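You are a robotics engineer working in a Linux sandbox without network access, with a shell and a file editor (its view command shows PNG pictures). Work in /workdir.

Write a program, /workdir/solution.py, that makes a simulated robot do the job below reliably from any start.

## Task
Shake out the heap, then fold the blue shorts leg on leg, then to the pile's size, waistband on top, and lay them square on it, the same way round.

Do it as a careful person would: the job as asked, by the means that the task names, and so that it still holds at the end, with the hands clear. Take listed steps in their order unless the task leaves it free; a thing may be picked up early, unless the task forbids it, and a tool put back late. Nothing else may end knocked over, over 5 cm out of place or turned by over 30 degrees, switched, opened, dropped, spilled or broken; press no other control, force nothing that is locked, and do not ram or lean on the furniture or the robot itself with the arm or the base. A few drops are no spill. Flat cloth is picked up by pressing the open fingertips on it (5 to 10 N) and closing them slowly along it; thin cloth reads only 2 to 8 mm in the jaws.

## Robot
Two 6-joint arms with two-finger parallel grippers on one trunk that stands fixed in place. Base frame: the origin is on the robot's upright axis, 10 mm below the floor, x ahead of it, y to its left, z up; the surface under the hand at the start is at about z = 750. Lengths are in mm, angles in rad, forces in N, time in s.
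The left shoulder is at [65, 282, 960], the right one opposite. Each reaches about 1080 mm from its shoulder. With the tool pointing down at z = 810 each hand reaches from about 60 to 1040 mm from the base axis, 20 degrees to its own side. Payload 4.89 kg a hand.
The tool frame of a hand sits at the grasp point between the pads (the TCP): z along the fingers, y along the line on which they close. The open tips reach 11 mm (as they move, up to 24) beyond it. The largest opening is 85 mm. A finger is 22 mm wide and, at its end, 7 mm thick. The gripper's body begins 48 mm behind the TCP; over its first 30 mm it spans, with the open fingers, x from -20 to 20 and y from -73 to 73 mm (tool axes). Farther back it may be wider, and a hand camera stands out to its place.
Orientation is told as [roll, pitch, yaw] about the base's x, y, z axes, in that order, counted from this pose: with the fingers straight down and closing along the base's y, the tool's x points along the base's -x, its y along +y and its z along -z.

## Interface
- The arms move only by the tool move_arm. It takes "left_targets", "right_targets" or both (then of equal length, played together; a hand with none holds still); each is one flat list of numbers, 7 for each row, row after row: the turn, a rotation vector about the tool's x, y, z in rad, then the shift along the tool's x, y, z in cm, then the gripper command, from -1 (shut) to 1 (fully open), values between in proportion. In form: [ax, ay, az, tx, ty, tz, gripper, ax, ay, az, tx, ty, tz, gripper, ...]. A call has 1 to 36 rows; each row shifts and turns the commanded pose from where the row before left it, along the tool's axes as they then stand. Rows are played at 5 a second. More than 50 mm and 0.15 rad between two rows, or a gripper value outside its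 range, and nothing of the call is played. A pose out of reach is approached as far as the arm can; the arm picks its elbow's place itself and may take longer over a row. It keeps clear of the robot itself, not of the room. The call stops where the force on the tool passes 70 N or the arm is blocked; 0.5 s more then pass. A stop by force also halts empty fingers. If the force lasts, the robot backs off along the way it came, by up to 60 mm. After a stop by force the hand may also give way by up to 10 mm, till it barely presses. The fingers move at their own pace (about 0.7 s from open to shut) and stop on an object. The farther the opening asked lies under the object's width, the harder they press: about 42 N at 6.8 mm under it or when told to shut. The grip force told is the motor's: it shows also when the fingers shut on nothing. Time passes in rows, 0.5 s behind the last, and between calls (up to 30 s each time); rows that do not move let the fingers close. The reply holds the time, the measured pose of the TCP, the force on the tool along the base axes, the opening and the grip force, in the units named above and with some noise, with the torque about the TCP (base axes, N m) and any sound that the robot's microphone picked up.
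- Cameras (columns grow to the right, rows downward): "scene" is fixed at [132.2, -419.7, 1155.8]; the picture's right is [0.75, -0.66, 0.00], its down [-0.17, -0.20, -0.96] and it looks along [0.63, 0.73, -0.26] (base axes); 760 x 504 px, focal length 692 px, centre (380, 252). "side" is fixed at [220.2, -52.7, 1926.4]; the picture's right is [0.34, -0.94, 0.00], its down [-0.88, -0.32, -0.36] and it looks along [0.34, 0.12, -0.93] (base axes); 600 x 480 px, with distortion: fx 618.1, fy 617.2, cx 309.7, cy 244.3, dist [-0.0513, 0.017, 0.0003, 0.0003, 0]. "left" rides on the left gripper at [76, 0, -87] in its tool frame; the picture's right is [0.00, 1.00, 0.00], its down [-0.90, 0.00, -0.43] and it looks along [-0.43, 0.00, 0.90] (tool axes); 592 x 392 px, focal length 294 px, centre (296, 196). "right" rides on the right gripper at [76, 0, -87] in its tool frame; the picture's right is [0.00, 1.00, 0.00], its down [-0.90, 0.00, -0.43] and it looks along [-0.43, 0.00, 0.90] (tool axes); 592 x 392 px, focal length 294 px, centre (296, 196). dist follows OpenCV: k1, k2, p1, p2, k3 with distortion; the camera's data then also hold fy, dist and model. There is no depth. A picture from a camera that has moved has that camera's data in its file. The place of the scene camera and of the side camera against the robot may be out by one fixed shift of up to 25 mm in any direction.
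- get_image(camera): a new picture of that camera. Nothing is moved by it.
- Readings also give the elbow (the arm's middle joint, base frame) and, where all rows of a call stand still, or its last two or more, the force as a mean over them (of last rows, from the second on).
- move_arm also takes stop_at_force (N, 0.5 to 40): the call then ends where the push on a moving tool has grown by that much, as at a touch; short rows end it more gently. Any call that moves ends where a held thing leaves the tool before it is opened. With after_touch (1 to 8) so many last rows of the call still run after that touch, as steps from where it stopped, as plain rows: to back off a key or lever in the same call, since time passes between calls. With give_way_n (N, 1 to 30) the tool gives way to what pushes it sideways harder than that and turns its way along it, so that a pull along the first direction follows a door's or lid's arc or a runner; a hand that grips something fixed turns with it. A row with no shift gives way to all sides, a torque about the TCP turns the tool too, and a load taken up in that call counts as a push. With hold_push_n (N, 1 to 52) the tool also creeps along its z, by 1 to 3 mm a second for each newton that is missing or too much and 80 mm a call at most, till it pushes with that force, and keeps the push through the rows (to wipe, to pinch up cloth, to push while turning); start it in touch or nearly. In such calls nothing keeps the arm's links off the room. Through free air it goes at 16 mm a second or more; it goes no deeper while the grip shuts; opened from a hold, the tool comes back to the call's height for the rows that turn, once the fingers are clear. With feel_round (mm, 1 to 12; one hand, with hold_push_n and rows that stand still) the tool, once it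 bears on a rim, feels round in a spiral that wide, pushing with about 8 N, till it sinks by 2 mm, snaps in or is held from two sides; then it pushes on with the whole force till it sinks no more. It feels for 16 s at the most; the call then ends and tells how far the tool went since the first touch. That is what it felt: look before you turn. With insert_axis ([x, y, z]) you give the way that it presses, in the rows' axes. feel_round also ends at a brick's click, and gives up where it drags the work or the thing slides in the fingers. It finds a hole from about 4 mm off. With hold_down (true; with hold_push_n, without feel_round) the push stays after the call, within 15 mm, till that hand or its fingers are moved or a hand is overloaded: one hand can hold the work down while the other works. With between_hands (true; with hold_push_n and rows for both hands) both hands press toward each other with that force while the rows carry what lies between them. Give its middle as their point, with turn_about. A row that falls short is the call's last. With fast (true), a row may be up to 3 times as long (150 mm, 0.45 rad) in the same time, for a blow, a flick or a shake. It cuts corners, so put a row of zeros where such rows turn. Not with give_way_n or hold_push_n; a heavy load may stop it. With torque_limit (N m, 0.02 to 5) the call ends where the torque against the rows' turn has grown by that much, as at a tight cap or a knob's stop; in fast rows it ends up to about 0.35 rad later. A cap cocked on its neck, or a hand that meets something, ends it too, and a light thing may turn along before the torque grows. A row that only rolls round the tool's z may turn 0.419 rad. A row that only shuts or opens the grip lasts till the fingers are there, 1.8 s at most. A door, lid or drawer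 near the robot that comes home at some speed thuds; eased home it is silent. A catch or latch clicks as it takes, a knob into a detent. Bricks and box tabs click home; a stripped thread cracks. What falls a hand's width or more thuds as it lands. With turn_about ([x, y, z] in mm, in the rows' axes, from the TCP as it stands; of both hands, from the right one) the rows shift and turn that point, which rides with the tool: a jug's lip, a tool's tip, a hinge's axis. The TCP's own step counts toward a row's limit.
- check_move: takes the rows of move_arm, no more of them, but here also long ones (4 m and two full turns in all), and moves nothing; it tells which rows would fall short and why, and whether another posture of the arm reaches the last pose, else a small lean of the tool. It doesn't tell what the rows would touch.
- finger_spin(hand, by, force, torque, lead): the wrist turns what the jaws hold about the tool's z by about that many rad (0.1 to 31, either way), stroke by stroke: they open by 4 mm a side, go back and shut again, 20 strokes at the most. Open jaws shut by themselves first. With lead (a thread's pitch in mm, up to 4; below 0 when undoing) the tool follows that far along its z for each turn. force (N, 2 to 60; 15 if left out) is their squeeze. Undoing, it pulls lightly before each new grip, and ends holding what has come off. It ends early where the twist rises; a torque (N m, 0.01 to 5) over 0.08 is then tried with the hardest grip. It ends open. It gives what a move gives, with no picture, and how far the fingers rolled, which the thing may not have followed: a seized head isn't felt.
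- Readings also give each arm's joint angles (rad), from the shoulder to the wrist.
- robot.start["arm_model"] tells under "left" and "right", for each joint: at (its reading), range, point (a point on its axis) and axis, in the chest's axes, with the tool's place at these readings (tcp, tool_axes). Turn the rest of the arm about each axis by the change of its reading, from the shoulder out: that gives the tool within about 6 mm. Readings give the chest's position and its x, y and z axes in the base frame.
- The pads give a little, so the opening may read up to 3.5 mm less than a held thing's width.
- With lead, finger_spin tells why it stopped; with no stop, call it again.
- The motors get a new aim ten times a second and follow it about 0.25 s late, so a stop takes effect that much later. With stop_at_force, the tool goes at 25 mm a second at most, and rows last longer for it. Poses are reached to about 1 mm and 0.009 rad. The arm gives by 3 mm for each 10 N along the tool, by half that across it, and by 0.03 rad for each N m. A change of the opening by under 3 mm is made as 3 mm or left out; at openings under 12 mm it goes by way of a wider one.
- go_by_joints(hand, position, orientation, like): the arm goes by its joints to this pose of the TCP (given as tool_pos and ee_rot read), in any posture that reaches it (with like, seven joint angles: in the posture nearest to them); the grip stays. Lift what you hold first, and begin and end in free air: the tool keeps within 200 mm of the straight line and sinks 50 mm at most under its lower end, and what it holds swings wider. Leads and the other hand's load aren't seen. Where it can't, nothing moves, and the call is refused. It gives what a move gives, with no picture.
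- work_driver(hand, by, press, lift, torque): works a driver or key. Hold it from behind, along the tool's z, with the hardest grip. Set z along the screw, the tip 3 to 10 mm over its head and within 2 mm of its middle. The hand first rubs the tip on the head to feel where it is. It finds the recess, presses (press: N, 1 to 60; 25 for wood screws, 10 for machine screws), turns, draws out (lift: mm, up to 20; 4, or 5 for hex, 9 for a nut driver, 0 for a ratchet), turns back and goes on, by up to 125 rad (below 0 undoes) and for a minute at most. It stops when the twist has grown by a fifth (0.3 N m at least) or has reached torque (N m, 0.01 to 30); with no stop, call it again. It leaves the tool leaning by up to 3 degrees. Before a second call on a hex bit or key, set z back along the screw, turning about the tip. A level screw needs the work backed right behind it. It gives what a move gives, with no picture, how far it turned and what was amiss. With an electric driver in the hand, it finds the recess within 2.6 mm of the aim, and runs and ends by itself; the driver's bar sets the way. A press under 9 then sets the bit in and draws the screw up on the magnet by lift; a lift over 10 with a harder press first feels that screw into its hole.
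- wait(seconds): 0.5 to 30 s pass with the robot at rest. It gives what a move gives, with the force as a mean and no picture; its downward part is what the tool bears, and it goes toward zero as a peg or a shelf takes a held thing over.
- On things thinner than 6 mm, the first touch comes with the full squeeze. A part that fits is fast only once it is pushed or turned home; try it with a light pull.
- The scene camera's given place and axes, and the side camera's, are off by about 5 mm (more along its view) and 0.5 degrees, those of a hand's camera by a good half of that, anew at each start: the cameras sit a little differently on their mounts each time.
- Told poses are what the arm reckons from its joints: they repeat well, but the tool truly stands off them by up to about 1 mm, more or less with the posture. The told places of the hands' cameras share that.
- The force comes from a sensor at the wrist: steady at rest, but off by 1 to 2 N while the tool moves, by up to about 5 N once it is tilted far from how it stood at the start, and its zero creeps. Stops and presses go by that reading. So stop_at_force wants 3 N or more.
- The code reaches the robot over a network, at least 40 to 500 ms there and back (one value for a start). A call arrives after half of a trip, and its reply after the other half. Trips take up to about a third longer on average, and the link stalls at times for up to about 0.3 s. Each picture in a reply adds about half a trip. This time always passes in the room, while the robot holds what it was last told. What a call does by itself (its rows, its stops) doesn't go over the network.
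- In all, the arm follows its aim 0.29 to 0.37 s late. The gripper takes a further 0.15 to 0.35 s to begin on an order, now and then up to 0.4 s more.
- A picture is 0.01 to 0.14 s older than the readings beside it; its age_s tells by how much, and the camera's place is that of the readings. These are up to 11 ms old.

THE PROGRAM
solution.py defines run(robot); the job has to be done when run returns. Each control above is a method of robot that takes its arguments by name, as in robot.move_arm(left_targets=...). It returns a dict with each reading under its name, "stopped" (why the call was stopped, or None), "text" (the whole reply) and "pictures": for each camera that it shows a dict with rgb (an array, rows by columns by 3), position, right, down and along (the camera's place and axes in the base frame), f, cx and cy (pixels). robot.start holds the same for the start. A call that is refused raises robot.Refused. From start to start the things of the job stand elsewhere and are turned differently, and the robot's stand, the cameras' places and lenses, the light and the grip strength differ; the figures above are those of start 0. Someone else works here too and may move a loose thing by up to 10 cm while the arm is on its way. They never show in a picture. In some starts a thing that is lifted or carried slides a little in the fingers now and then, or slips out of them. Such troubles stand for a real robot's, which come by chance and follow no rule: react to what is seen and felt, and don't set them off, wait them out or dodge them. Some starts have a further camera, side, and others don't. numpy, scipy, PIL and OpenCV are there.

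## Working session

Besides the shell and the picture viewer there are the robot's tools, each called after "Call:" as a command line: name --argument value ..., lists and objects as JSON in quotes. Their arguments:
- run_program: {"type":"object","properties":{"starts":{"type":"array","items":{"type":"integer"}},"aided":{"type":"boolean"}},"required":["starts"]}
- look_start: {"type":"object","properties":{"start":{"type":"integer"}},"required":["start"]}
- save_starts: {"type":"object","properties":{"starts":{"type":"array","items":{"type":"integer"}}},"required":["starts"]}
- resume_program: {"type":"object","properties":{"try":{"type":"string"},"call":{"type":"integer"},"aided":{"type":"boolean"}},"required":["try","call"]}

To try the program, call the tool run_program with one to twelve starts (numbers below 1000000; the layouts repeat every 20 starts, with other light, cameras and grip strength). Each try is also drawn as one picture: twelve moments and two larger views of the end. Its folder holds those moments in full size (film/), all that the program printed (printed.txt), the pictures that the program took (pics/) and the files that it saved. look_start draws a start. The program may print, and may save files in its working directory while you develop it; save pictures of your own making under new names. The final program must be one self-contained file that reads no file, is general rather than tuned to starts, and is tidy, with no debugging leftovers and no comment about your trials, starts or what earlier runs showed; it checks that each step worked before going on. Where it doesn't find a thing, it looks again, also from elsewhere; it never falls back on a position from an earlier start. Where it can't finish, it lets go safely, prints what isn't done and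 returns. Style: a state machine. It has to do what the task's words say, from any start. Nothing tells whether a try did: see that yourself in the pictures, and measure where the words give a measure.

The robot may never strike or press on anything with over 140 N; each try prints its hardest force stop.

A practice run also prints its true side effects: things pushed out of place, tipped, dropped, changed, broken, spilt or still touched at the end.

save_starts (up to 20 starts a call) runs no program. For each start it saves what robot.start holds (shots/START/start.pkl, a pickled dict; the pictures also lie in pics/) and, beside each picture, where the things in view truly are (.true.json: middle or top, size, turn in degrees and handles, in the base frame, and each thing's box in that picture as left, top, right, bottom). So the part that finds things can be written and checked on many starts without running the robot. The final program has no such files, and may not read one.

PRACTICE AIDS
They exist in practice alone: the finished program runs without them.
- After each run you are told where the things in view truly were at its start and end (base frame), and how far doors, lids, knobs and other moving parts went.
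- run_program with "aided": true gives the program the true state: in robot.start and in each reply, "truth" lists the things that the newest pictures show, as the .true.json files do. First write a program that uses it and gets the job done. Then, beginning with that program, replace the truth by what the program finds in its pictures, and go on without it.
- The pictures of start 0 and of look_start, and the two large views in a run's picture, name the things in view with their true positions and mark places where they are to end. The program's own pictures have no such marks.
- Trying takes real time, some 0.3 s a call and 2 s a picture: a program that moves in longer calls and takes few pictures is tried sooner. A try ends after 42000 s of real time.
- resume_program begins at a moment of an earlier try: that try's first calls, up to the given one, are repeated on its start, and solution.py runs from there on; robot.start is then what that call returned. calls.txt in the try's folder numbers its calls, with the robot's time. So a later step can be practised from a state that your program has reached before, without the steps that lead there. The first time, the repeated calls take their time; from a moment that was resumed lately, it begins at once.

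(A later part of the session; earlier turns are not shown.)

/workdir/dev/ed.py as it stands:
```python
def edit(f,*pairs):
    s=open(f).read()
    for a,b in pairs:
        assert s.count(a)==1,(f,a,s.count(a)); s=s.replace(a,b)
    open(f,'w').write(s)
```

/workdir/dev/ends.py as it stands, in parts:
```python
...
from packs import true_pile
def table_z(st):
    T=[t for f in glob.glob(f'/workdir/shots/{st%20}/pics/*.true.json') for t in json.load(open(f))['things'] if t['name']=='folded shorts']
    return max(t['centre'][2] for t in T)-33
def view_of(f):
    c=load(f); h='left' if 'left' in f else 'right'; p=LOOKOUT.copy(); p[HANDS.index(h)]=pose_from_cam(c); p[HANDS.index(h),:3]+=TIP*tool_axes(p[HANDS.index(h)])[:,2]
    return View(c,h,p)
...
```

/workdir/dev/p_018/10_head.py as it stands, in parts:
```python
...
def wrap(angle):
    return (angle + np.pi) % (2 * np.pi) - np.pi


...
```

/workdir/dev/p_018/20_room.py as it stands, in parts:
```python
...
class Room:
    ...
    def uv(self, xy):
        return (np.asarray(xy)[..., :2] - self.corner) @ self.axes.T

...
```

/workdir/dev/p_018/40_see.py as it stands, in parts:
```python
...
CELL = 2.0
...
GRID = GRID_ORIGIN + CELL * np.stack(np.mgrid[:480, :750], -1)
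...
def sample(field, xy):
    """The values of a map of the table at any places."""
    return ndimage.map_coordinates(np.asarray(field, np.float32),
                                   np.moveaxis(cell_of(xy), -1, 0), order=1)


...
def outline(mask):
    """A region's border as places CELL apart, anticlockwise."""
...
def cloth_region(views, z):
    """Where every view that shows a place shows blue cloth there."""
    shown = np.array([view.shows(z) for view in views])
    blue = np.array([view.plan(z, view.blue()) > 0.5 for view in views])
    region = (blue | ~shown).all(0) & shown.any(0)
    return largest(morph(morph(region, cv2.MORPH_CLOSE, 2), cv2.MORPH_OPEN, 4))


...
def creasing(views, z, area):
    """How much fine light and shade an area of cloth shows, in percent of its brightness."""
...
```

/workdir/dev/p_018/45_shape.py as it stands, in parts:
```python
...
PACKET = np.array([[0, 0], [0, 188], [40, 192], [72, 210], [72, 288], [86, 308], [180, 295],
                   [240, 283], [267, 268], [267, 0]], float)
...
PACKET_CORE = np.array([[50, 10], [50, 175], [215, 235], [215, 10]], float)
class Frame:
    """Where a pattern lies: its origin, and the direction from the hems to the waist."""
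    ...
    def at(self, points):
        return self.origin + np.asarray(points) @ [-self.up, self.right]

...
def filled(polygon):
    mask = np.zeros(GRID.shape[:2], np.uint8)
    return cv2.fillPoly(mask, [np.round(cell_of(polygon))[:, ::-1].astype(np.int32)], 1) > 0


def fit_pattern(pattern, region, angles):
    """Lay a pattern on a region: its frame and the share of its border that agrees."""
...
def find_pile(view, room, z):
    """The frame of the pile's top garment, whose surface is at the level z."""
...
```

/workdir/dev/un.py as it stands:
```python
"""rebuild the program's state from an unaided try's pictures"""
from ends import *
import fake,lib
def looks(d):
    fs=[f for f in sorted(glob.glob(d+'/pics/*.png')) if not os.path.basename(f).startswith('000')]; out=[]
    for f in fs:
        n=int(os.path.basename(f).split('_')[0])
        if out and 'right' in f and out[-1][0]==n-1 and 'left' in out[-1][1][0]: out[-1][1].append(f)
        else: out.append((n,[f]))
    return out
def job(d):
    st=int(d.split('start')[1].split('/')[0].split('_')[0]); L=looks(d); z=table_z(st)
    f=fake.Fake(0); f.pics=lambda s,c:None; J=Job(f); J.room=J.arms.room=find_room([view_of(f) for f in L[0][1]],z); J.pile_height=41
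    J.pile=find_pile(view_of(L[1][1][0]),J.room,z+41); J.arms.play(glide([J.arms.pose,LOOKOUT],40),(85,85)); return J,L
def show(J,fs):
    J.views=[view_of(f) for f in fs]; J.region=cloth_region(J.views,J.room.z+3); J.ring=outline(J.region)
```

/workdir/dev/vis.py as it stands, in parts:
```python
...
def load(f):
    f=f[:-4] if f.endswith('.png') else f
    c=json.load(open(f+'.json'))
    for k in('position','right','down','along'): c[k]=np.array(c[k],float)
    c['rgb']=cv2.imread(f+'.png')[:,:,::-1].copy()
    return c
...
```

Call:
run_program --starts '[180,182,183,184,186,187,188,192,193,194,196,198]'

```text
start 180: the program ran to its end; ended at 1029 s after 408 calls; force stops 0; side effects: none; picture: runs/018_start180/film.png
truly, at the start (base frame, mm): blue shorts middle [625.0, 84.0, 762.0], its own corners (two of the hem, then the upper outer ends) [[602.0, 130.0, 733.0], [600.0, 17.0, 733.0], [574.0, 24.0, 760.0], [571.0, 102.0, 733.0]], the middle of its top edge [651.0, 2.0, 781.0], 21% lying open; folded shorts middle [436.0, 412.0, 764.0], turned -79.0 degrees; folded shorts middle [432.0, 403.0, 748.0], turned -81.0 degrees; work board middle [441.0, 411.0, 736.0], turned -80.0 degrees
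truly, at the end (base frame, mm): blue shorts middle [427.0, 431.0, 784.0], its own corners (two of the hem, then the upper outer ends) [[478.0, 270.0, 785.0], [552.0, 296.0, 776.0], [567.0, 405.0, 784.0], [572.0, 413.0, 795.0]], the middle of its top edge [548.0, 584.0, 797.0], 31% lying open; letter box door of flat 6 middle [344.0, -521.0, 1123.0], turned to 0.0 degrees (shut 0.0, open 88.0); letter flap of flat 5 middle [614.0, -501.0, 1156.0], turned to -0.0 degrees (shut 0.0, open 80.0)
truly, parts that move: letter flap of flat 6 turns from 0 (shut) to 80 (open) degrees: -0 at the start, -0 to -0 on the way, -0 at the end; letter box door of flat 6 turns from 0 (shut) to 88 (open) degrees: 0 at the start, 0 to 0 on the way, 0 at the end; letter box door of flat 8 turns from 0 (shut) to 88 (open) degrees: 0 at the start, 0 to 0 on the way, -0 at the end; letter box lock of flat 7 turns from 0 (shut) to 90 (open) degrees: 0 at the start, 0 to 0 on the way, 0 at the end; letter flap of flat 8 turns from 0 (shut) to 80 (open) degrees: -0 at the start, -0 to -0 on the way, -0 at the end; letter box lock of flat 8 turns from 0 (shut) to 90 (open) degrees: 0 at the start, 0 to 0 on the way, 0 at the end; letter box door of flat 7 turns from 0 (shut) to 88 (open) degrees: 0 at the start, 0 to 0 on the way, 0 at the end; letter flap of flat 7 turns from 0 (shut) to 80 (open) degrees: -0 at the start, -0 to -0 on the way, -0 at the end
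Folding the shorts anew: they are creased.
Trying again at 371 s: the cloth slipped out of the fingers.
Trying again at 472 s: the hands do not hold far corners.
Trying again at 508 s: the cloth slipped out of the fingers.

start 182: the program ran to its end; ended at 1058 s after 445 calls; force stops 0; side effects: none; picture: runs/018_start182/film.png
truly, at the start (base frame, mm): blue shorts middle [653.0, 76.0, 769.0], its own corners (two of the hem, then the upper outer ends) [[677.0, 29.0, 739.0], [677.0, 142.0, 739.0], [703.0, 136.0, 767.0], [707.0, 58.0, 739.0]], the middle of its top edge [626.0, 157.0, 788.0], 21% lying open; letter box door of flat 7 middle [624.0, -499.0, 1004.0], turned to 0.0 degrees (shut 0.0, open 88.0); letter flap of flat 7 middle [624.0, -500.0, 1038.0], turned to -0.0 degrees (shut 0.0, open 80.0); letter box door of flat 5 middle [624.0, -499.0, 1129.0], turned to 0.0 degrees (shut 0.0, open 88.0); letter box lock of flat 7 middle [526.0, -522.0, 988.0], turned to 0.0 degrees (shut 0.0, open 90.0); folded shorts middle [396.0, 392.0, 771.0], turned -83.0 degrees; letter flap of flat 5 middle [624.0, -500.0, 1163.0], turned to -0.0 degrees (shut 0.0, open 80.0); folded shorts middle [390.0, 378.0, 754.0], turned -86.0 degrees; letter box lock of flat 5 middle [526.0, -522.0, 1113.0], turned to 0.0 degrees (shut 0.0, open 90.0); work board middle [401.0, 390.0, 742.0], turned -85.0 degrees
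truly, at the end (base frame, mm): blue shorts middle [370.0, 411.0, 790.0], its own corners (two of the hem, then the upper outer ends) [[432.0, 257.0, 787.0], [411.0, 267.0, 781.0], [515.0, 358.0, 803.0], [532.0, 402.0, 787.0]], the middle of its top edge [515.0, 542.0, 796.0], 30% lying open; letter box door of flat 6 middle [355.0, -524.0, 1129.0], turned to 0.0 degrees (shut 0.0, open 88.0); letter flap of flat 5 middle [624.0, -500.0, 1163.0], turned to -0.0 degrees (shut 0.0, open 80.0)
truly, parts that move: letter box door of flat 7 turns from 0 (shut) to 88 (open) degrees: 0 at the start, 0 to 0 on the way, 0 at the end; letter flap of flat 7 turns from 0 (shut) to 80 (open) degrees: -0 at the start, -0 to -0 on the way, -0 at the end; letter box door of flat 5 turns from 0 (shut) to 88 (open) degrees: 0 at the start, 0 to 0 on the way, 0 at the end; letter box lock of flat 7 turns from 0 (shut) to 90 (open) degrees: 0 at the start, 0 to 0 on the way, 0 at the end; letter flap of flat 5 turns from 0 (shut) to 80 (open) degrees: -0 at the start, -0 to -0 on the way, -0 at the end; letter box lock of flat 5 turns from 0 (shut) to 90 (open) degrees: 0 at the start, 0 to 0 on the way, 0 at the end; letter flap of flat 6 turns from 0 (shut) to 80 (open) degrees: -0 at the start, -0 to -0 on the way, -0 at the end; letter box door of flat 6 turns from 0 (shut) to 88 (open) degrees: 0 at the start, 0 to 0 on the way, 0 at the end
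Trying again at 142 s: the tail of the shorts is not to be seen.
Folding the shorts anew: they are not of its size.
Folding the shorts anew: they are creased.

start 183: the program ran to its end; ended at 580 s after 237 calls; force stops 0; side effects: none; picture: runs/018_start183/film.png
truly, at the start (base frame, mm): blue shorts middle [655.0, -40.0, 767.0], its own corners (two of the hem, then the upper outer ends) [[671.0, -90.0, 738.0], [689.0, 22.0, 738.0], [714.0, 11.0, 765.0], [705.0, -67.0, 738.0]], the middle of its top edge [642.0, 45.0, 786.0], 21% lying open; folded shorts middle [508.0, 337.0, 770.0], turned -78.0 degrees; folded shorts middle [502.0, 334.0, 753.0], turned -81.0 degrees; work board middle [514.0, 335.0, 741.0], turned -79.0 degrees
truly, at the end (base frame, mm): blue shorts middle [481.0, 359.0, 788.0], its own corners (two of the hem, then the upper outer ends) [[560.0, 239.0, 810.0], [571.0, 207.0, 779.0], [627.0, 338.0, 808.0], [632.0, 361.0, 787.0]], the middle of its top edge [596.0, 516.0, 795.0], 30% lying open
truly, parts that move: letter box door of flat 8 turns from 0 (shut) to 88 (open) degrees: 0 at the start, 0 to 0 on the way, 0 at the end; letter box lock of flat 7 turns from 0 (shut) to 90 (open) degrees: 0 at the start, 0 to 0 on the way, 0 at the end; letter flap of flat 8 turns from 0 (shut) to 80 (open) degrees: -0 at the start, -0 to -0 on the way, -0 at the end; letter box door of flat 7 turns from 0 (shut) to 88 (open) degrees: 0 at the start, 0 to 0 on the way, 0 at the end; letter flap of flat 7 turns from 0 (shut) to 80 (open) degrees: -0 at the start, -0 to -0 on the way, -0 at the end; letter box door of flat 5 turns from 0 (shut) to 88 (open) degrees: 0 at the start, 0 to 0 on the way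, 0 at the end
Trying again at 76 s: the cloth slipped out of the fingers.
Trying again at 153 s: the cloth slipped out of the fingers.
Trying again at 222 s: the corners were not those of the waistband.

start 184: the program ran to its end; ended at 451 s after 193 calls; force stops 0; side effects: none; picture: runs/018_start184/film.png
truly, at the start (base frame, mm): blue shorts middle [630.0, -33.0, 763.0], its own corners (two of the hem, then the upper outer ends) [[678.0, -48.0, 731.0], [682.0, 70.0, 731.0], [575.0, 91.0, 735.0], [537.0, -55.0, 733.0]], the middle of its top edge [616.0, 44.0, 732.0], 18% lying open; letter flap of flat 7 middle [519.0, -583.0, 1030.0], turned to -0.0 degrees (shut 0.0, open 80.0); letter box door of flat 7 middle [519.0, -582.0, 997.0], turned to 0.0 degrees (shut 0.0, open 88.0); letter box door of flat 5 middle [519.0, -582.0, 1122.0], turned to 0.0 degrees (shut 0.0, open 88.0); letter flap of flat 5 middle [519.0, -583.0, 1155.0], turned to -0.0 degrees (shut 0.0, open 80.0); letter box lock of flat 5 middle [418.0, -587.0, 1105.0], turned to 0.0 degrees (shut 0.0, open 90.0); letter box lock of flat 7 middle [418.0, -587.0, 980.0], turned to 0.0 degrees (shut 0.0, open 90.0); folded shorts middle [475.0, 376.0, 763.0], turned -98.0 degrees; folded shorts middle [465.0, 368.0, 747.0], turned -101.0 degrees; work board middle [480.0, 373.0, 735.0], turned -99.0 degrees; letter flap of flat 8 middle [250.0, -560.0, 1030.0], turned to -0.0 degrees (shut 0.0, open 80.0); letter box door of flat 8 middle [250.0, -560.0, 997.0], turned to 0.0 degrees (shut 0.0, open 88.0); letter box door of flat 6 middle [250.0, -560.0, 1122.0], turned to 0.0 degrees (shut 0.0, open 88.0); letter flap of flat 6 middle [250.0, -560.0, 1155.0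], turned to -0.0 degrees (shut 0.0, open 80.0); guest towel middle [794.0, -547.0, 754.0], its own corners [[754.0, -545.0, 733.0], [873.0, -632.0, 733.0], [911.0, -510.0, 733.0], [639.0, -522.0, 733.0]], 26% lying open
truly, at the end (base frame, mm): blue shorts middle [472.0, 392.0, 783.0], its own corners (two of the hem, then the upper outer ends) [[469.0, 229.0, 773.0], [524.0, 225.0, 768.0], [612.0, 328.0, 778.0], [594.0, 321.0, 800.0]], the middle of its top edge [629.0, 492.0, 799.0], 31% lying open
truly, parts that move: letter flap of flat 7 turns from 0 (shut) to 80 (open) degrees: -0 at the start, -0 to -0 on the way, -0 at the end; letter box door of flat 7 turns from 0 (shut) to 88 (open) degrees: 0 at the start, 0 to 0 on the way, 0 at the end; letter box door of flat 5 turns from 0 (shut) to 88 (open) degrees: 0 at the start, 0 to 0 on the way, 0 at the end; letter flap of flat 5 turns from 0 (shut) to 80 (open) degrees: -0 at the start, -0 to -0 on the way, -0 at the end; letter box lock of flat 5 turns from 0 (shut) to 90 (open) degrees: 0 at the start, 0 to 0 on the way, 0 at the end; letter box lock of flat 7 turns from 0 (shut) to 90 (open) degrees: 0 at the start, 0 to 0 on the way, 0 at the end; letter flap of flat 8 turns from 0 (shut) to 80 (open) degrees: -0 at the start, -0 to -0 on the way, -0 at the end; letter box door of flat 8 turns from 0 (shut) to 88 (open) degrees: 0 at the start, 0 to 0 on the way, 0 at the end
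Trying again at 125 s: the pinch caught no cloth.

start 186: the program ran to its end; ended at 486 s after 195 calls; force stops 0; side effects: none; picture: runs/018_start186/film.png
truly, at the start (base frame, mm): blue shorts middle [604.0, 29.0, 780.0], its own corners (two of the hem, then the upper outer ends) [[585.0, 78.0, 751.0], [573.0, -34.0, 750.0], [548.0, -25.0, 778.0], [552.0, 53.0, 751.0]], the middle of its top edge [621.0, -55.0, 799.0], 21% lying open; folded shorts middle [464.0, 404.0, 782.0], turned -97.0 degrees; folded shorts middle [456.0, 398.0, 766.0], turned -99.0 degrees; work board middle [469.0, 400.0, 754.0], turned -98.0 degrees; letter flap of flat 7 middle [534.0, -552.0, 1049.0], turned to -0.0 degrees (shut 0.0, open 80.0); letter box door of flat 7 middle [534.0, -551.0, 1016.0], turned to 0.0 degrees (shut 0.0, open 88.0); letter box door of flat 5 middle [534.0, -551.0, 1141.0], turned to 0.0 degrees (shut 0.0, open 88.0); letter flap of flat 5 middle [534.0, -552.0, 1174.0], turned to -0.0 degrees (shut 0.0, open 80.0)
truly, at the end (base frame, mm): blue shorts middle [453.0, 428.0, 802.0], its own corners (two of the hem, then the upper outer ends) [[459.0, 278.0, 793.0], [510.0, 260.0, 807.0], [603.0, 371.0, 797.0], [574.0, 367.0, 803.0]], the middle of its top edge [615.0, 537.0, 814.0], 31% lying open; letter flap of flat 5 middle [534.0, -552.0, 1174.0], turned to -0.0 degrees (shut 0.0, open 80.0)
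truly, parts that move: letter flap of flat 7 turns from 0 (shut) to 80 (open) degrees: -0 at the start, -0 to -0 on the way, -0 at the end; letter box door of flat 7 turns from 0 (shut) to 88 (open) degrees: 0 at the start, 0 to 0 on the way, 0 at the end; letter box door of flat 5 turns from 0 (shut) to 88 (open) degrees: 0 at the start, 0 to 0 on the way, 0 at the end; letter flap of flat 5 turns from 0 (shut) to 80 (open) degrees: -0 at the start, -0 to -0 on the way, -0 at the end; letter box door of flat 8 turns from 0 (shut) to 88 (open) degrees: 0 at the start, 0 to 0 on the way, 0 at the end; letter box lock of flat 7 turns from 0 (shut) to 90 (open) degrees: 0 at the start, 0 to 0 on the way, 0 at the end; letter flap of flat 8 turns from 0 (shut) to 80 (open) degrees: -0 at the start, -0 to -0 on the way, -0 at the end

start 187: the program ran to its end; ended at 313 s after 125 calls; force stops 0; side effects: none; picture: runs/018_start187/film.png
truly, at the start (base frame, mm): blue shorts middle [644.0, -89.0, 777.0], its own corners (two of the hem, then the upper outer ends) [[629.0, -39.0, 747.0], [608.0, -150.0, 747.0], [583.0, -139.0, 775.0], [594.0, -62.0, 747.0]], the middle of its top edge [654.0, -175.0, 796.0], 21% lying open; folded shorts middle [545.0, 272.0, 779.0], turned -104.0 degrees; folded shorts middle [539.0, 269.0, 762.0], turned -107.0 degrees; work board middle [550.0, 268.0, 750.0], turned -106.0 degrees
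truly, at the end (base frame, mm): blue shorts middle [537.0, 293.0, 797.0], its own corners (two of the hem, then the upper outer ends) [[528.0, 132.0, 788.0], [557.0, 117.0, 794.0], [668.0, 215.0, 801.0], [654.0, 212.0, 800.0]], the middle of its top edge [713.0, 378.0, 813.0], 31% lying open
truly, parts that move: letter box door of flat 8 turns from 0 (shut) to 88 (open) degrees: 0 at the start, 0 to 0 on the way, 0 at the end; letter box lock of flat 7 turns from 0 (shut) to 90 (open) degrees: 0 at the start, 0 to 0 on the way, 0 at the end; letter box door of flat 7 turns from 0 (shut) to 88 (open) degrees: 0 at the start, 0 to 0 on the way, 0 at the end; letter flap of flat 7 turns from 0 (shut) to 80 (open) degrees: -0 at the start, -0 to -0 on the way, -0 at the end

start 188: the program ran to its end; ended at 1099 s after 473 calls; force stops 0; side effects: none; picture: runs/018_start188/film.png
truly, at the start (base frame, mm): blue shorts middle [647.0, 21.0, 782.0], its own corners (two of the hem, then the upper outer ends) [[598.0, 28.0, 750.0], [614.0, -88.0, 750.0], [723.0, -91.0, 753.0], [736.0, 58.0, 752.0]], the middle of its top edge [674.0, -52.0, 750.0], 18% lying open; folded shorts middle [454.0, 342.0, 782.0], turned -93.0 degrees; folded shorts middle [448.0, 338.0, 765.0], turned -95.0 degrees; work board middle [459.0, 339.0, 753.0], turned -94.0 degrees
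truly, at the end (base frame, mm): blue shorts middle [433.0, 365.0, 801.0], its own corners (two of the hem, then the upper outer ends) [[454.0, 197.0, 794.0], [499.0, 205.0, 807.0], [564.0, 310.0, 791.0], [569.0, 315.0, 818.0]], the middle of its top edge [590.0, 490.0, 808.0], 30% lying open
truly, parts that move: letter box door of flat 8 turns from 0 (shut) to 88 (open) degrees: 0 at the start, 0 to 0 on the way, 0 at the end; letter box lock of flat 7 turns from 0 (shut) to 90 (open) degrees: 0 at the start, 0 to 0 on the way, 0 at the end; letter flap of flat 8 turns from 0 (shut) to 80 (open) degrees: -0 at the start, -0 to -0 on the way, -0 at the end; letter box door of flat 7 turns from 0 (shut) to 88 (open) degrees: 0 at the start, 0 to 0 on the way, 0 at the end; letter flap of flat 7 turns from 0 (shut) to 80 (open) degrees: -0 at the start, -0 to -0 on the way, -0 at the end; letter box door of flat 5 turns from 0 (shut) to 88 (open) degrees: 0 at the start, 0 to 0 on the way, 0 at the end; letter flap of flat 5 turns from 0 (shut) to 80 (open) degrees: -0 at the start, -0 to -0 on the way, -0 at the end
Folding the shorts anew: they are off its edges.
Trying again at 357 s: the cloth slipped out of the fingers.
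Folding the shorts anew: they are off its edges.
Trying again at 753 s: the cloth slipped out of the fingers.

start 192: the program ran to its end; ended at 295 s after 125 calls; force stops 0; side effects: none; picture: runs/018_start192/film.png
truly, at the start (base frame, mm): blue shorts middle [625.0, 82.0, 765.0], its own corners (two of the hem, then the upper outer ends) [[601.0, 128.0, 736.0], [602.0, 15.0, 736.0], [576.0, 21.0, 763.0], [571.0, 99.0, 736.0]], the middle of its top edge [653.0, 0.0, 784.0], 21% lying open; letter box door of flat 7 middle [626.0, -503.0, 1001.0], turned to 0.0 degrees (shut 0.0, open 88.0); letter flap of flat 7 middle [626.0, -503.0, 1034.0], turned to -0.0 degrees (shut 0.0, open 80.0); letter box lock of flat 7 middle [528.0, -526.0, 984.0], turned to 0.0 degrees (shut 0.0, open 90.0); letter box door of flat 5 middle [626.0, -503.0, 1126.0], turned to 0.0 degrees (shut 0.0, open 88.0); letter box lock of flat 5 middle [528.0, -526.0, 1109.0], turned to 0.0 degrees (shut 0.0, open 90.0); folded shorts middle [457.0, 430.0, 767.0], turned -69.0 degrees; letter flap of flat 5 middle [626.0, -503.0, 1159.0], turned to -0.0 degrees (shut 0.0, open 80.0); folded shorts middle [453.0, 426.0, 751.0], turned -71.0 degrees; work board middle [463.0, 430.0, 739.0], turned -70.0 degrees; letter box door of flat 8 middle [357.0, -528.0, 1001.0], turned to 0.0 degrees (shut 0.0, open 88.0)
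truly, at the end (base frame, mm): blue shorts middle [439.0, 442.0, 787.0], its own corners (two of the hem, then the upper outer ends) [[521.0, 311.0, 785.0], [572.0, 319.0, 786.0], [593.0, 460.0, 789.0], [586.0, 452.0, 793.0]], the middle of its top edge [531.0, 621.0, 799.0], 31% lying open; letter box door of flat 6 middle [357.0, -528.0, 1126.0], turned to 0.0 degrees (shut 0.0, open 88.0); letter flap of flat 5 middle [626.0, -503.0, 1159.0], turned to -0.0 degrees (shut 0.0, open 80.0)
truly, parts that move: letter box door of flat 7 turns from 0 (shut) to 88 (open) degrees: 0 at the start, 0 to 0 on the way, 0 at the end; letter flap of flat 7 turns from 0 (shut) to 80 (open) degrees: -0 at the start, -0 to -0 on the way, -0 at the end; letter box lock of flat 7 turns from 0 (shut) to 90 (open) degrees: 0 at the start, 0 to 0 on the way, 0 at the end; letter box door of flat 5 turns from 0 (shut) to 88 (open) degrees: 0 at the start, 0 to 0 on the way, 0 at the end; letter box lock of flat 5 turns from 0 (shut) to 90 (open) degrees: 0 at the start, 0 to 0 on the way, 0 at the end; letter flap of flat 5 turns from 0 (shut) to 80 (open) degrees: -0 at the start, -0 to -0 on the way, -0 at the end; letter box door of flat 8 turns from 0 (shut) to 88 (open) degrees: 0 at the start, 0 to 0 on the way, 0 at the end; letter flap of flat 6 turns from 0 (shut) to 80 (open) degrees: -0 at the start, -0 to -0 on the way, -0 at the end

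start 193: the program ran to its end; ended at 823 s after 336 calls; force stops 0; side effects: none; picture: runs/018_start193/film.png
truly, at the start (base frame, mm): blue shorts middle [610.0, -26.0, 764.0], its own corners (two of the hem, then the upper outer ends) [[630.0, -75.0, 735.0], [639.0, 38.0, 734.0], [665.0, 30.0, 762.0], [662.0, -49.0, 735.0]], the middle of its top edge [590.0, 57.0, 783.0], 21% lying open; letter flap of flat 7 middle [532.0, -597.0, 1033.0], turned to -0.0 degrees (shut 0.0, open 80.0); letter box door of flat 7 middle [532.0, -596.0, 1000.0], turned to 0.0 degrees (shut 0.0, open 88.0); letter box door of flat 5 middle [532.0, -596.0, 1125.0], turned to 0.0 degrees (shut 0.0, open 88.0); letter flap of flat 5 middle [532.0, -597.0, 1158.0], turned to -0.0 degrees (shut 0.0, open 80.0); letter box lock of flat 5 middle [432.0, -611.0, 1108.0], turned to 0.0 degrees (shut 0.0, open 90.0); letter box lock of flat 7 middle [432.0, -611.0, 983.0], turned to 0.0 degrees (shut 0.0, open 90.0); work board middle [831.0, 126.0, 1358.0], turned -90.0 degrees; folded shorts middle [446.0, 331.0, 766.0], turned -101.0 degrees; folded shorts middle [441.0, 329.0, 750.0], turned -104.0 degrees; work board middle [451.0, 328.0, 738.0], turned -102.0 degrees; guest towel middle [803.0, -538.0, 757.0], its own corners [[762.0, -539.0, 736.0], [888.0, -615.0, 736.0], [916.0, -491.0, 736.0], [646.0, -527.0, 736.0]], 26% lying open; letter box door of flat 8 middle [262.0, -598.0, 1000.0], turned to 0.0 degrees (shut 0.0, open 88.0)
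truly, at the end (base frame, mm): blue shorts middle [434.0, 349.0, 785.0], its own corners (two of the hem, then the upper outer ends) [[421.0, 189.0, 776.0], [464.0, 198.0, 800.0], [584.0, 280.0, 777.0], [570.0, 296.0, 797.0]], the middle of its top edge [611.0, 444.0, 800.0], 32% lying open; work board middle [831.0, 126.0, 1358.0], turned -90.0 degrees
truly, parts that move: letter flap of flat 7 turns from 0 (shut) to 80 (open) degrees: -0 at the start, -0 to -0 on the way, -0 at the end; letter box door of flat 7 turns from 0 (shut) to 88 (open) degrees: 0 at the start, 0 to 0 on the way, 0 at the end; letter box door of flat 5 turns from 0 (shut) to 88 (open) degrees: 0 at the start, 0 to 0 on the way, 0 at the end; letter flap of flat 5 turns from 0 (shut) to 80 (open) degrees: -0 at the start, -0 to -0 on the way, -0 at the end; letter box lock of flat 5 turns from 0 (shut) to 90 (open) degrees: 0 at the start, 0 to 0 on the way, 0 at the end; letter box lock of flat 7 turns from 0 (shut) to 90 (open) degrees: 0 at the start, 0 to 0 on the way, 0 at the end; letter box door of flat 8 turns from 0 (shut) to 88 (open) degrees: 0 at the start, 0 to 0 on the way, 0 at the end; letter flap of flat 8 turns from 0 (shut) to 80 (open) degrees: -0 at the start, -0 to -0 on the way, -0 at the end
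Trying again at 158 s: the pinch caught no cloth.
Trying again at 196 s: the cloth slipped out of the fingers.

start 194: the program ran to its end; ended at 839 s after 321 calls; force stops 0; side effects: none; picture: runs/018_start194/film.png
truly, at the start (base frame, mm): blue shorts middle [615.0, 52.0, 767.0], its own corners (two of the hem, then the upper outer ends) [[664.0, 43.0, 735.0], [652.0, 160.0, 735.0], [543.0, 167.0, 738.0], [525.0, 18.0, 737.0]], the middle of its top edge [590.0, 126.0, 735.0], 18% lying open; letter flap of flat 7 middle [578.0, -508.0, 1034.0], turned to -0.0 degrees (shut 0.0, open 80.0); letter box door of flat 5 middle [577.0, -507.0, 1125.0], turned to 0.0 degrees (shut 0.0, open 88.0); letter box door of flat 7 middle [577.0, -507.0, 1000.0], turned to 0.0 degrees (shut 0.0, open 88.0); letter flap of flat 5 middle [578.0, -508.0, 1159.0], turned to -0.0 degrees (shut 0.0, open 80.0); letter box lock of flat 5 middle [478.0, -526.0, 1109.0], turned to 0.0 degrees (shut 0.0, open 90.0); folded shorts middle [433.0, 435.0, 767.0], turned -89.0 degrees; letter box lock of flat 7 middle [478.0, -526.0, 984.0], turned to 0.0 degrees (shut 0.0, open 90.0); folded shorts middle [426.0, 424.0, 750.0], turned -91.0 degrees; work board middle [439.0, 433.0, 738.0], turned -90.0 degrees; letter flap of flat 8 middle [308.0, -521.0, 1034.0], turned to -0.0 degrees (shut 0.0, open 80.0); letter box door of flat 6 middle [308.0, -521.0, 1125.0], turned to 0.0 degrees (shut 0.0, open 88.0); letter box door of flat 8 middle [308.0, -521.0, 1000.0], turned to 0.0 degrees (shut 0.0, open 88.0); letter flap of flat 6 middle [308.0, -521.0, 1159.0], turned to -0.0 degrees (shut 0.0, open 80.0)
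truly, at the end (base frame, mm): blue shorts middle [417.0, 458.0, 786.0], its own corners (two of the hem, then the upper outer ends) [[457.0, 295.0, 776.0], [489.0, 307.0, 793.0], [568.0, 416.0, 790.0], [565.0, 413.0, 800.0]], the middle of its top edge [564.0, 592.0, 795.0], 30% lying open; letter flap of flat 6 middle [308.0, -521.0, 1159.0], turned to -0.0 degrees (shut 0.0, open 80.0); letter flap of flat 5 middle [578.0, -508.0, 1159.0], turned to -0.0 degrees (shut 0.0, open 80.0); letter box door of flat 6 middle [308.0, -521.0, 1125.0], turned to 0.0 degrees (shut 0.0, open 88.0); letter box door of flat 5 middle [577.0, -507.0, 1125.0], turned to 0.0 degrees (shut 0.0, open 88.0)
truly, parts that move: letter flap of flat 7 turns from 0 (shut) to 80 (open) degrees: -0 at the start, -0 to -0 on the way, -0 at the end; letter box door of flat 5 turns from 0 (shut) to 88 (open) degrees: 0 at the start, 0 to 0 on the way, 0 at the end; letter box door of flat 7 turns from 0 (shut) to 88 (open) degrees: 0 at the start, 0 to 0 on the way, 0 at the end; letter flap of flat 5 turns from 0 (shut) to 80 (open) degrees: -0 at the start, -0 to -0 on the way, -0 at the end; letter box lock of flat 5 turns from 0 (shut) to 90 (open) degrees: 0 at the start, 0 to 0 on the way, 0 at the end; letter box lock of flat 7 turns from 0 (shut) to 90 (open) degrees: 0 at the start, 0 to 0 on the way, 0 at the end; letter flap of flat 8 turns from 0 (shut) to 80 (open) degrees: -0 at the start, -0 to -0 on the way, -0 at the end; letter box door of flat 6 turns from 0 (shut) to 88 (open) degrees: 0 at the start, 0 to 0 on the way, 0 at the end
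Trying again at 107 s: the cloth slipped out of the fingers.
Trying again at 403 s: the cloth slipped out of the fingers.

start 196: the program ran to its end; ended at 319 s after 133 calls; force stops 0; side effects: none; picture: runs/018_start196/film.png
truly, at the start (base frame, mm): blue shorts middle [629.0, 6.0, 763.0], its own corners (two of the hem, then the upper outer ends) [[648.0, -43.0, 734.0], [660.0, 70.0, 734.0], [685.0, 61.0, 761.0], [681.0, -17.0, 734.0]], the middle of its top edge [611.0, 90.0, 782.0], 21% lying open; folded shorts middle [471.0, 365.0, 765.0], turned -86.0 degrees; folded shorts middle [465.0, 355.0, 749.0], turned -89.0 degrees; work board middle [853.0, 153.0, 1357.0], turned -91.0 degrees; work board middle [476.0, 363.0, 737.0], turned -87.0 degrees
truly, at the end (base frame, mm): blue shorts middle [449.0, 382.0, 783.0], its own corners (two of the hem, then the upper outer ends) [[509.0, 205.0, 778.0], [519.0, 249.0, 785.0], [605.0, 370.0, 788.0], [599.0, 341.0, 789.0]], the middle of its top edge [586.0, 515.0, 803.0], 32% lying open; work board middle [853.0, 153.0, 1357.0], turned -91.0 degrees
truly, parts that move: letter box door of flat 8 turns from 0 (shut) to 88 (open) degrees: 0 at the start, 0 to 0 on the way, 0 at the end; letter box lock of flat 7 turns from 0 (shut) to 90 (open) degrees: 0 at the start, 0 to 0 on the way, 0 at the end; letter flap of flat 8 turns from 0 (shut) to 80 (open) degrees: -0 at the start, -0 to -0 on the way, -0 at the end; letter box door of flat 7 turns from 0 (shut) to 88 (open) degrees: 0 at the start, 0 to 0 on the way, 0 at the end; letter flap of flat 7 turns from 0 (shut) to 80 (open) degrees: -0 at the start, -0 to -0 on the way, -0 at the end; letter box door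 of flat 6 turns from 0 (shut) to 88 (open) degrees: 0 at the start, 0 to 0 on the way, 0 at the end; letter box lock of flat 5 turns from 0 (shut) to 90 (open) degrees: 0 at the start, 0 to 0 on the way, 0 at the end; letter box door of flat 5 turns from 0 (shut) to 88 (open) degrees: 0 at the start, 0 to 0 on the way, 0 at the end
Trying again at 72 s: the pinch caught no cloth.

start 198: the program ran to its end; ended at 317 s after 125 calls; force stops 0; side effects: none; picture: runs/018_start198/film.png
truly, at the start (base frame, mm): blue shorts middle [615.0, -28.0, 766.0], its own corners (two of the hem, then the upper outer ends) [[599.0, 22.0, 737.0], [581.0, -90.0, 737.0], [556.0, -79.0, 764.0], [565.0, -1.0, 737.0]], the middle of its top edge [628.0, -113.0, 785.0], 21% lying open; letter box door of flat 5 middle [516.0, -604.0, 1127.0], turned to 0.0 degrees (shut 0.0, open 88.0); letter flap of flat 7 middle [516.0, -604.0, 1035.0], turned to -0.0 degrees (shut 0.0, open 80.0); letter box door of flat 7 middle [516.0, -604.0, 1002.0], turned to 0.0 degrees (shut 0.0, open 88.0); letter flap of flat 5 middle [516.0, -604.0, 1160.0], turned to -0.0 degrees (shut 0.0, open 80.0); folded shorts middle [476.0, 335.0, 768.0], turned -89.0 degrees; letter box lock of flat 5 middle [415.0, -610.0, 1110.0], turned to 0.0 degrees (shut 0.0, open 90.0); folded shorts middle [470.0, 326.0, 752.0], turned -91.0 degrees; work board middle [481.0, 333.0, 740.0], turned -90.0 degrees; letter box lock of flat 7 middle [415.0, -610.0, 985.0], turned to 0.0 degrees (shut 0.0, open 90.0); guest towel middle [791.0, -568.0, 759.0], its own corners [[750.0, -565.0, 738.0], [870.0, -652.0, 738.0], [908.0, -530.0, 738.0], [635.0, -543.0, 738.0]], 26% lying open
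truly, at the end (base frame, mm): blue shorts middle [464.0, 357.0, 786.0], its own corners (two of the hem, then the upper outer ends) [[499.0, 216.0, 779.0], [521.0, 189.0, 778.0], [625.0, 325.0, 781.0], [607.0, 304.0, 793.0]], the middle of its top edge [615.0, 481.0, 802.0], 32% lying open
truly, parts that move: letter box door of flat 5 turns from 0 (shut) to 88 (open) degrees: 0 at the start, 0 to 0 on the way, 0 at the end; letter flap of flat 7 turns from 0 (shut) to 80 (open) degrees: -0 at the start, -0 to -0 on the way, -0 at the end; letter box door of flat 7 turns from 0 (shut) to 88 (open) degrees: 0 at the start, 0 to 0 on the way, 0 at the end; letter flap of flat 5 turns from 0 (shut) to 80 (open) degrees: -0 at the start, -0 to -0 on the way, -0 at the end; letter box lock of flat 5 turns from 0 (shut) to 90 (open) degrees: 0 at the start, 0 to 0 on the way, 0 at the end; letter box lock of flat 7 turns from 0 (shut) to 90 (open) degrees: 0 at the start, 0 to 0 on the way, 0 at the end; letter box door of flat 8 turns from 0 (shut) to 88 (open) degrees: 0 at the start, 0 to 0 on the way, 0 at the end
```

```bash
cd /workdir/dev; cp ../solution.py solution_018.py; cat > /tmp/e.py <<'EOF'
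from ed import edit
edit('ends.py',('''def table_z(st):
''','''PZ=json.load(open('/workdir/dev/pz.json'))
def table_z(st):
    if str(st) in PZ: return PZ[str(st)]-33
'''))
import json
json.dump({161:772,163:764,165:772,167:776,169:771,170:772,171:780,173:776,174:767,175:781,177:781,179:770,180:764,182:771,183:770,184:763,186:782,187:779,188:782,192:767,193:766,194:767,196:765,198:768},open('pz.json','w'))
EOF
PYTHONPATH=. python3 /tmp/e.py; python3 ends.py ../v/b.png 4 440 $(ls -d ../runs/017_start* | grep -v 173); python3 ends.py ../v/a.png 4 440 ../runs/018_start*
```

```text
161 155_left.png min [-0. -5.] max-pile [15. 12.] size [282. 325.]
163 357_left.png min [-11.   2.] max-pile [4. 7.] size [282. 312.]
165 174_left.png min [-15.  -1.] max-pile [ 1. -0.] size [282. 309.]
167 412_left.png min [2. 4.] max-pile [5. 1.] size [271. 304.]
169 188_left.png min [-9.  0.] max-pile [7. 0.] size [283. 308.]
170 156_left.png min [  8. -10.] max-pile [16. -4.] size [276. 314.]
171 329_left.png min [-9. -0.] max-pile [15. -4.] size [291. 305.]
174 344_left.png min [-0. -3.] max-pile [13.  3.] size [280. 315.]
175 212_left.png min [-11.   3.] max-pile [ 8. 21.] size [286. 326.]
177 173_left.png min [-0. -6.] max-pile [ 6. -8.] size [274. 306.]
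179 164_left.png min [ -7. -10.] max-pile [ 6. -9.] size [280. 308.]
180 462_left.png min [-11.  -1.] max-pile [ 5. -9.] size [282. 300.]
182 500_left.png min [  3. -10.] max-pile [23. -8.] size [287. 310.]
183 279_left.png min [ 13. -14.] max-pile [ 16. -17.] size [271. 305.]
184 232_left.png min [-8.  6.] max-pile [ 4. -2.] size [279. 300.]
186 235_left.png min [-5. -8.] max-pile [  4. -15.] size [276. 301.]
187 157_left.png min [-3. -5.] max-pile [11. -3.] size [281. 310.]
188 529_left.png min [ 7. -9.] max-pile [20. -1.] size [280. 316.]
192 155_left.png min [-2. -7.] max-pile [ 7. -4.] size [276. 311.]
193 386_left.png min [-7. -0.] max-pile [14. -5.] size [288. 303.]
194 370_left.png min [-6. -3.] max-pile [ 1. -7.] size [274. 304.]
196 165_left.png min [ 0. -5.] max-pile [10.  7.] size [277. 319.]
198 156_left.png min [-19.  -8.] max-pile [ 6. -3.] size [291. 313.]
```

View /workdir/v/a.png

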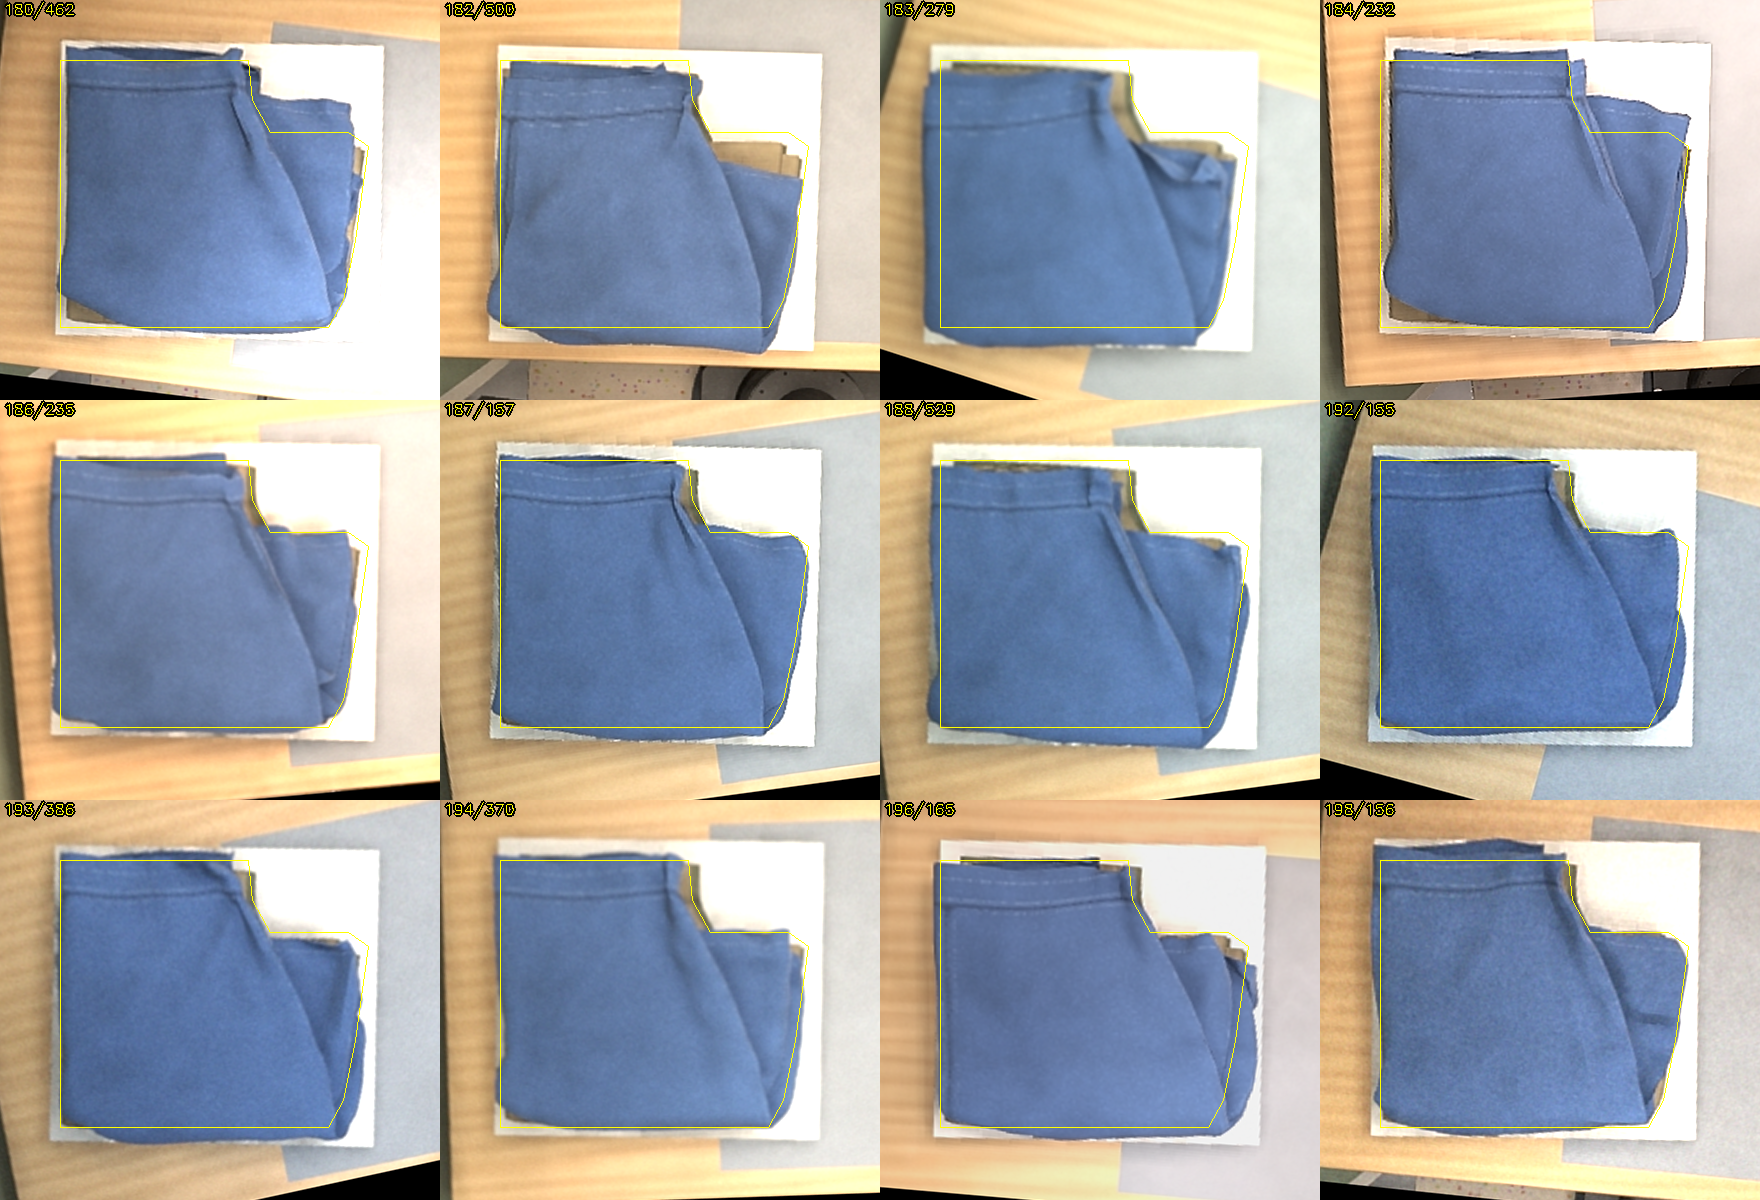

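```bash
cd /workdir/dev; cat > meas.py <<'EOF'
"""all packets of unaided tries: edges beyond the pile's true box (278x317), size, stick-out from the own body"""
from un import *
def stick(own,share):
    out=[]
    for sg in (-1,1):
        for ax in (0,1):
            x=sg*own[:,ax]; e=np.arange(x.max(),x.max()-80,-1.0); n=np.array([((x<=k+2)&(x>k-2)).sum() for k in e])*CELL**2/4
            out.append(np.argmax(n>share*np.ptp(own[:,1-ax])))
    return out
def pct(own,p): return np.r_[np.percentile(own,p,axis=0)-own.min(0),own.max(0)-np.percentile(own,100-p,axis=0)].round().astype(int).tolist()
F=Frame(500,300,0.1); own=F.own(GRID[filled(F.at(PACKET))]); print('ref',*stick(own,.3),pct(own,1)); rows=[]
for d in sys.argv[1:]:
    J,L=job(d); over=[(n,view_of(fs[0])) for n,fs in L[2:] if len(fs)==1 and 'left' in fs[0]]; top=J.room.z+41
    over=[(n,v) for n,v in over if J.room.uv(v.origin)[1]<340 and v.origin[2]<1400]; P=None
    for n,v in over:
        reg=cloth_region([v],top+10)
        if not sample(reg,J.pile.at([(130,130)]))[0]: P=find_pile(v,J.room,top); continue
        own=P.own(outline(reg)); b=np.r_[(-5.5,-4.5)-own.min(0),own.max(0)-(272.5,312.5)]; G,share=fit_pattern(PACKET,reg,[P.angle]); cells=P.own(GRID[reg])
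        cr=creasing([v],top+20,reg&filled(G.at(PACKET_CORE))); last=n==over[-1][0]
        print(d[-3:],n,'END' if last else 'rej','beyond(waist,left,fold,right)',*b.round().astype(int),'| size',*(b[:2]+b[2:]).round().astype(int),'| stick',*stick(cells,.3),pct(cells,1),'turn %.2f share %.2f crease %.2f'%(wrap(G.angle-P.angle),share,cr)); rows.append(b)
print('mean',np.mean(rows,0),'median',np.median(rows,0),'sd',np.std(rows,0))
EOF
OMP_NUM_THREADS=1 python3 meas.py ../runs/017_start* > /tmp/a.txt & OMP_NUM_THREADS=1 python3 meas.py ../runs/018_start*; wait; cat /tmp/a.txt
```

```text
ref 1 0 0 10 [4, 3, 3, 13]
180 172 rej beyond(waist,left,fold,right) -3 -6 2 -2 | size -1 -8 | stick 4 1 2 6 [7, 5, 5, 10] turn -0.00 share 0.91 crease 1.75
180 462 END beyond(waist,left,fold,right) 4 0 0 -17 | size 4 -17 | stick 2 9 2 10 [6, 11, 6, 13] turn -0.05 share 0.79 crease 0.77
182 218 rej beyond(waist,left,fold,right) 3 -5 18 3 | size 21 -2 | stick 6 4 4 11 [10, 8, 7, 11] turn -0.04 share 0.81 crease 0.62
182 341 rej beyond(waist,left,fold,right) 9 -3 6 6 | size 15 3 | stick 4 3 2 19 [8, 6, 6, 16] turn -0.04 share 0.80 crease 1.60
182 500 END beyond(waist,left,fold,right) -2 2 9 -10 | size 7 -8 | stick 5 7 6 7 [8, 10, 8, 11] turn -0.07 share 0.89 crease 0.85
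183 279 END beyond(waist,left,fold,right) -12 5 7 -15 | size -6 -10 | stick 4 2 2 6 [8, 5, 5, 10] turn 0.01 share 0.95 crease 0.59
184 232 END beyond(waist,left,fold,right) 1 -4 0 -13 | size 1 -17 | stick 2 8 5 2 [6, 10, 8, 6] turn -0.03 share 0.82 crease 0.58
186 235 END beyond(waist,left,fold,right) -1 1 -1 -16 | size -2 -15 | stick 5 3 1 4 [8, 6, 5, 8] turn 0.01 share 0.93 crease 0.54
187 157 END beyond(waist,left,fold,right) 0 -1 2 -6 | size 3 -6 | stick 3 4 2 7 [7, 8, 6, 10] turn -0.01 share 0.91 crease 0.84
188 172 rej beyond(waist,left,fold,right) -3 1 11 -3 | size 8 -2 | stick 4 3 5 6 [8, 7, 8, 9] turn -0.02 share 0.88 crease 0.63
188 358 rej beyond(waist,left,fold,right) -5 4 15 -3 | size 11 1 | stick 3 6 2 11 [7, 9, 5, 12] turn -0.06 share 0.87 crease 0.81
188 529 END beyond(waist,left,fold,right) -7 2 8 -2 | size 1 0 | stick 5 3 4 9 [8, 7, 8, 11] turn -0.01 share 0.88 crease 0.72
192 155 END beyond(waist,left,fold,right) 1 -1 -3 -5 | size -2 -6 | stick 3 2 4 7 [7, 6, 7, 10] turn 0.03 share 0.90 crease 0.85
193 386 END beyond(waist,left,fold,right) 6 -7 5 -6 | size 11 -13 | stick 3 2 3 6 [7, 5, 6, 10] turn 0.01 share 0.81 crease 0.67
194 370 END beyond(waist,left,fold,right) -1 0 -3 -12 | size -4 -13 | stick 3 1 2 2 [7, 5, 5, 7] turn 0.01 share 0.91 crease 0.66
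196 165 END beyond(waist,left,fold,right) -4 3 4 1 | size -1 4 | stick 4 2 2 3 [8, 6, 6, 8] turn -0.02 share 0.83 crease 0.51
198 156 END beyond(waist,left,fold,right) 12 1 1 -5 | size 13 -4 | stick 6 3 2 10 [9, 7, 6, 12] turn -0.00 share 0.86 crease 0.85
mean [-0.13 -0.48  4.84 -6.23] median [-0.86  0.02  3.77 -5.17] sd [5.72 3.46 5.86 6.5 ]
ref 1 0 0 10 [4, 3, 3, 13]
161 155 END beyond(waist,left,fold,right) -2 2 6 7 | size 4 9 | stick 5 2 2 11 [8, 7, 6, 14] turn 0.03 share 0.83 crease 0.70
163 156 rej beyond(waist,left,fold,right) 21 -10 -4 -12 | size 17 -22 | stick 7 4 3 8 [11, 7, 6, 11] turn -0.08 share 0.76 crease 0.80
163 357 END beyond(waist,left,fold,right) 7 -5 -2 1 | size 5 -4 | stick 5 3 2 12 [8, 7, 5, 13] turn -0.03 share 0.89 crease 0.75
165 174 END beyond(waist,left,fold,right) 12 -1 -7 -6 | size 5 -7 | stick 2 8 2 7 [7, 11, 5, 11] turn -0.04 share 0.83 crease 0.58
167 276 rej beyond(waist,left,fold,right) 23 10 -6 -14 | size 17 -5 | stick 18 2 2 6 [15, 6, 5, 10] turn -0.07 share 0.72 crease 0.79
167 412 END beyond(waist,left,fold,right) -4 -5 -4 -8 | size -7 -13 | stick 4 2 1 5 [8, 5, 4, 9] turn 0.00 share 0.95 crease 0.70
169 188 END beyond(waist,left,fold,right) 5 0 0 -7 | size 6 -8 | stick 6 2 2 8 [9, 6, 6, 11] turn 0.02 share 0.90 crease 0.63
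170 156 END beyond(waist,left,fold,right) -11 2 8 -5 | size -3 -3 | stick 3 2 2 9 [7, 5, 5, 12] turn -0.04 share 0.94 crease 0.77
171 175 rej beyond(waist,left,fold,right) 1 -1 11 -14 | size 12 -15 | stick 6 8 3 6 [9, 10, 6, 10] turn -0.06 share 0.82 crease 1.26
171 329 END beyond(waist,left,fold,right) 7 -5 6 -7 | size 13 -12 | stick 9 6 4 11 [12, 9, 7, 14] turn -0.05 share 0.83 crease 0.79
174 344 END beyond(waist,left,fold,right) -4 0 6 -1 | size 2 -1 | stick 13 4 3 8 [15, 7, 7, 10] turn 0.03 share 0.91 crease 0.75
175 212 END beyond(waist,left,fold,right) 8 -1 -2 11 | size 6 10 | stick 1 2 3 9 [6, 5, 7, 12] turn -0.07 share 0.82 crease 0.66
177 173 END beyond(waist,left,fold,right) -1 3 -4 -14 | size -4 -12 | stick 4 3 2 6 [7, 6, 6, 9] turn -0.00 share 0.84 crease 0.66
179 164 END beyond(waist,left,fold,right) 0 2 2 -10 | size 2 -8 | stick 3 2 1 8 [6, 6, 5, 11] turn -0.00 share 0.85 crease 0.76
mean [ 4.4  -0.76  0.89 -5.71] median [ 2.85 -0.67 -0.83 -6.97] sd [9.17 4.48 5.52 7.52]
```

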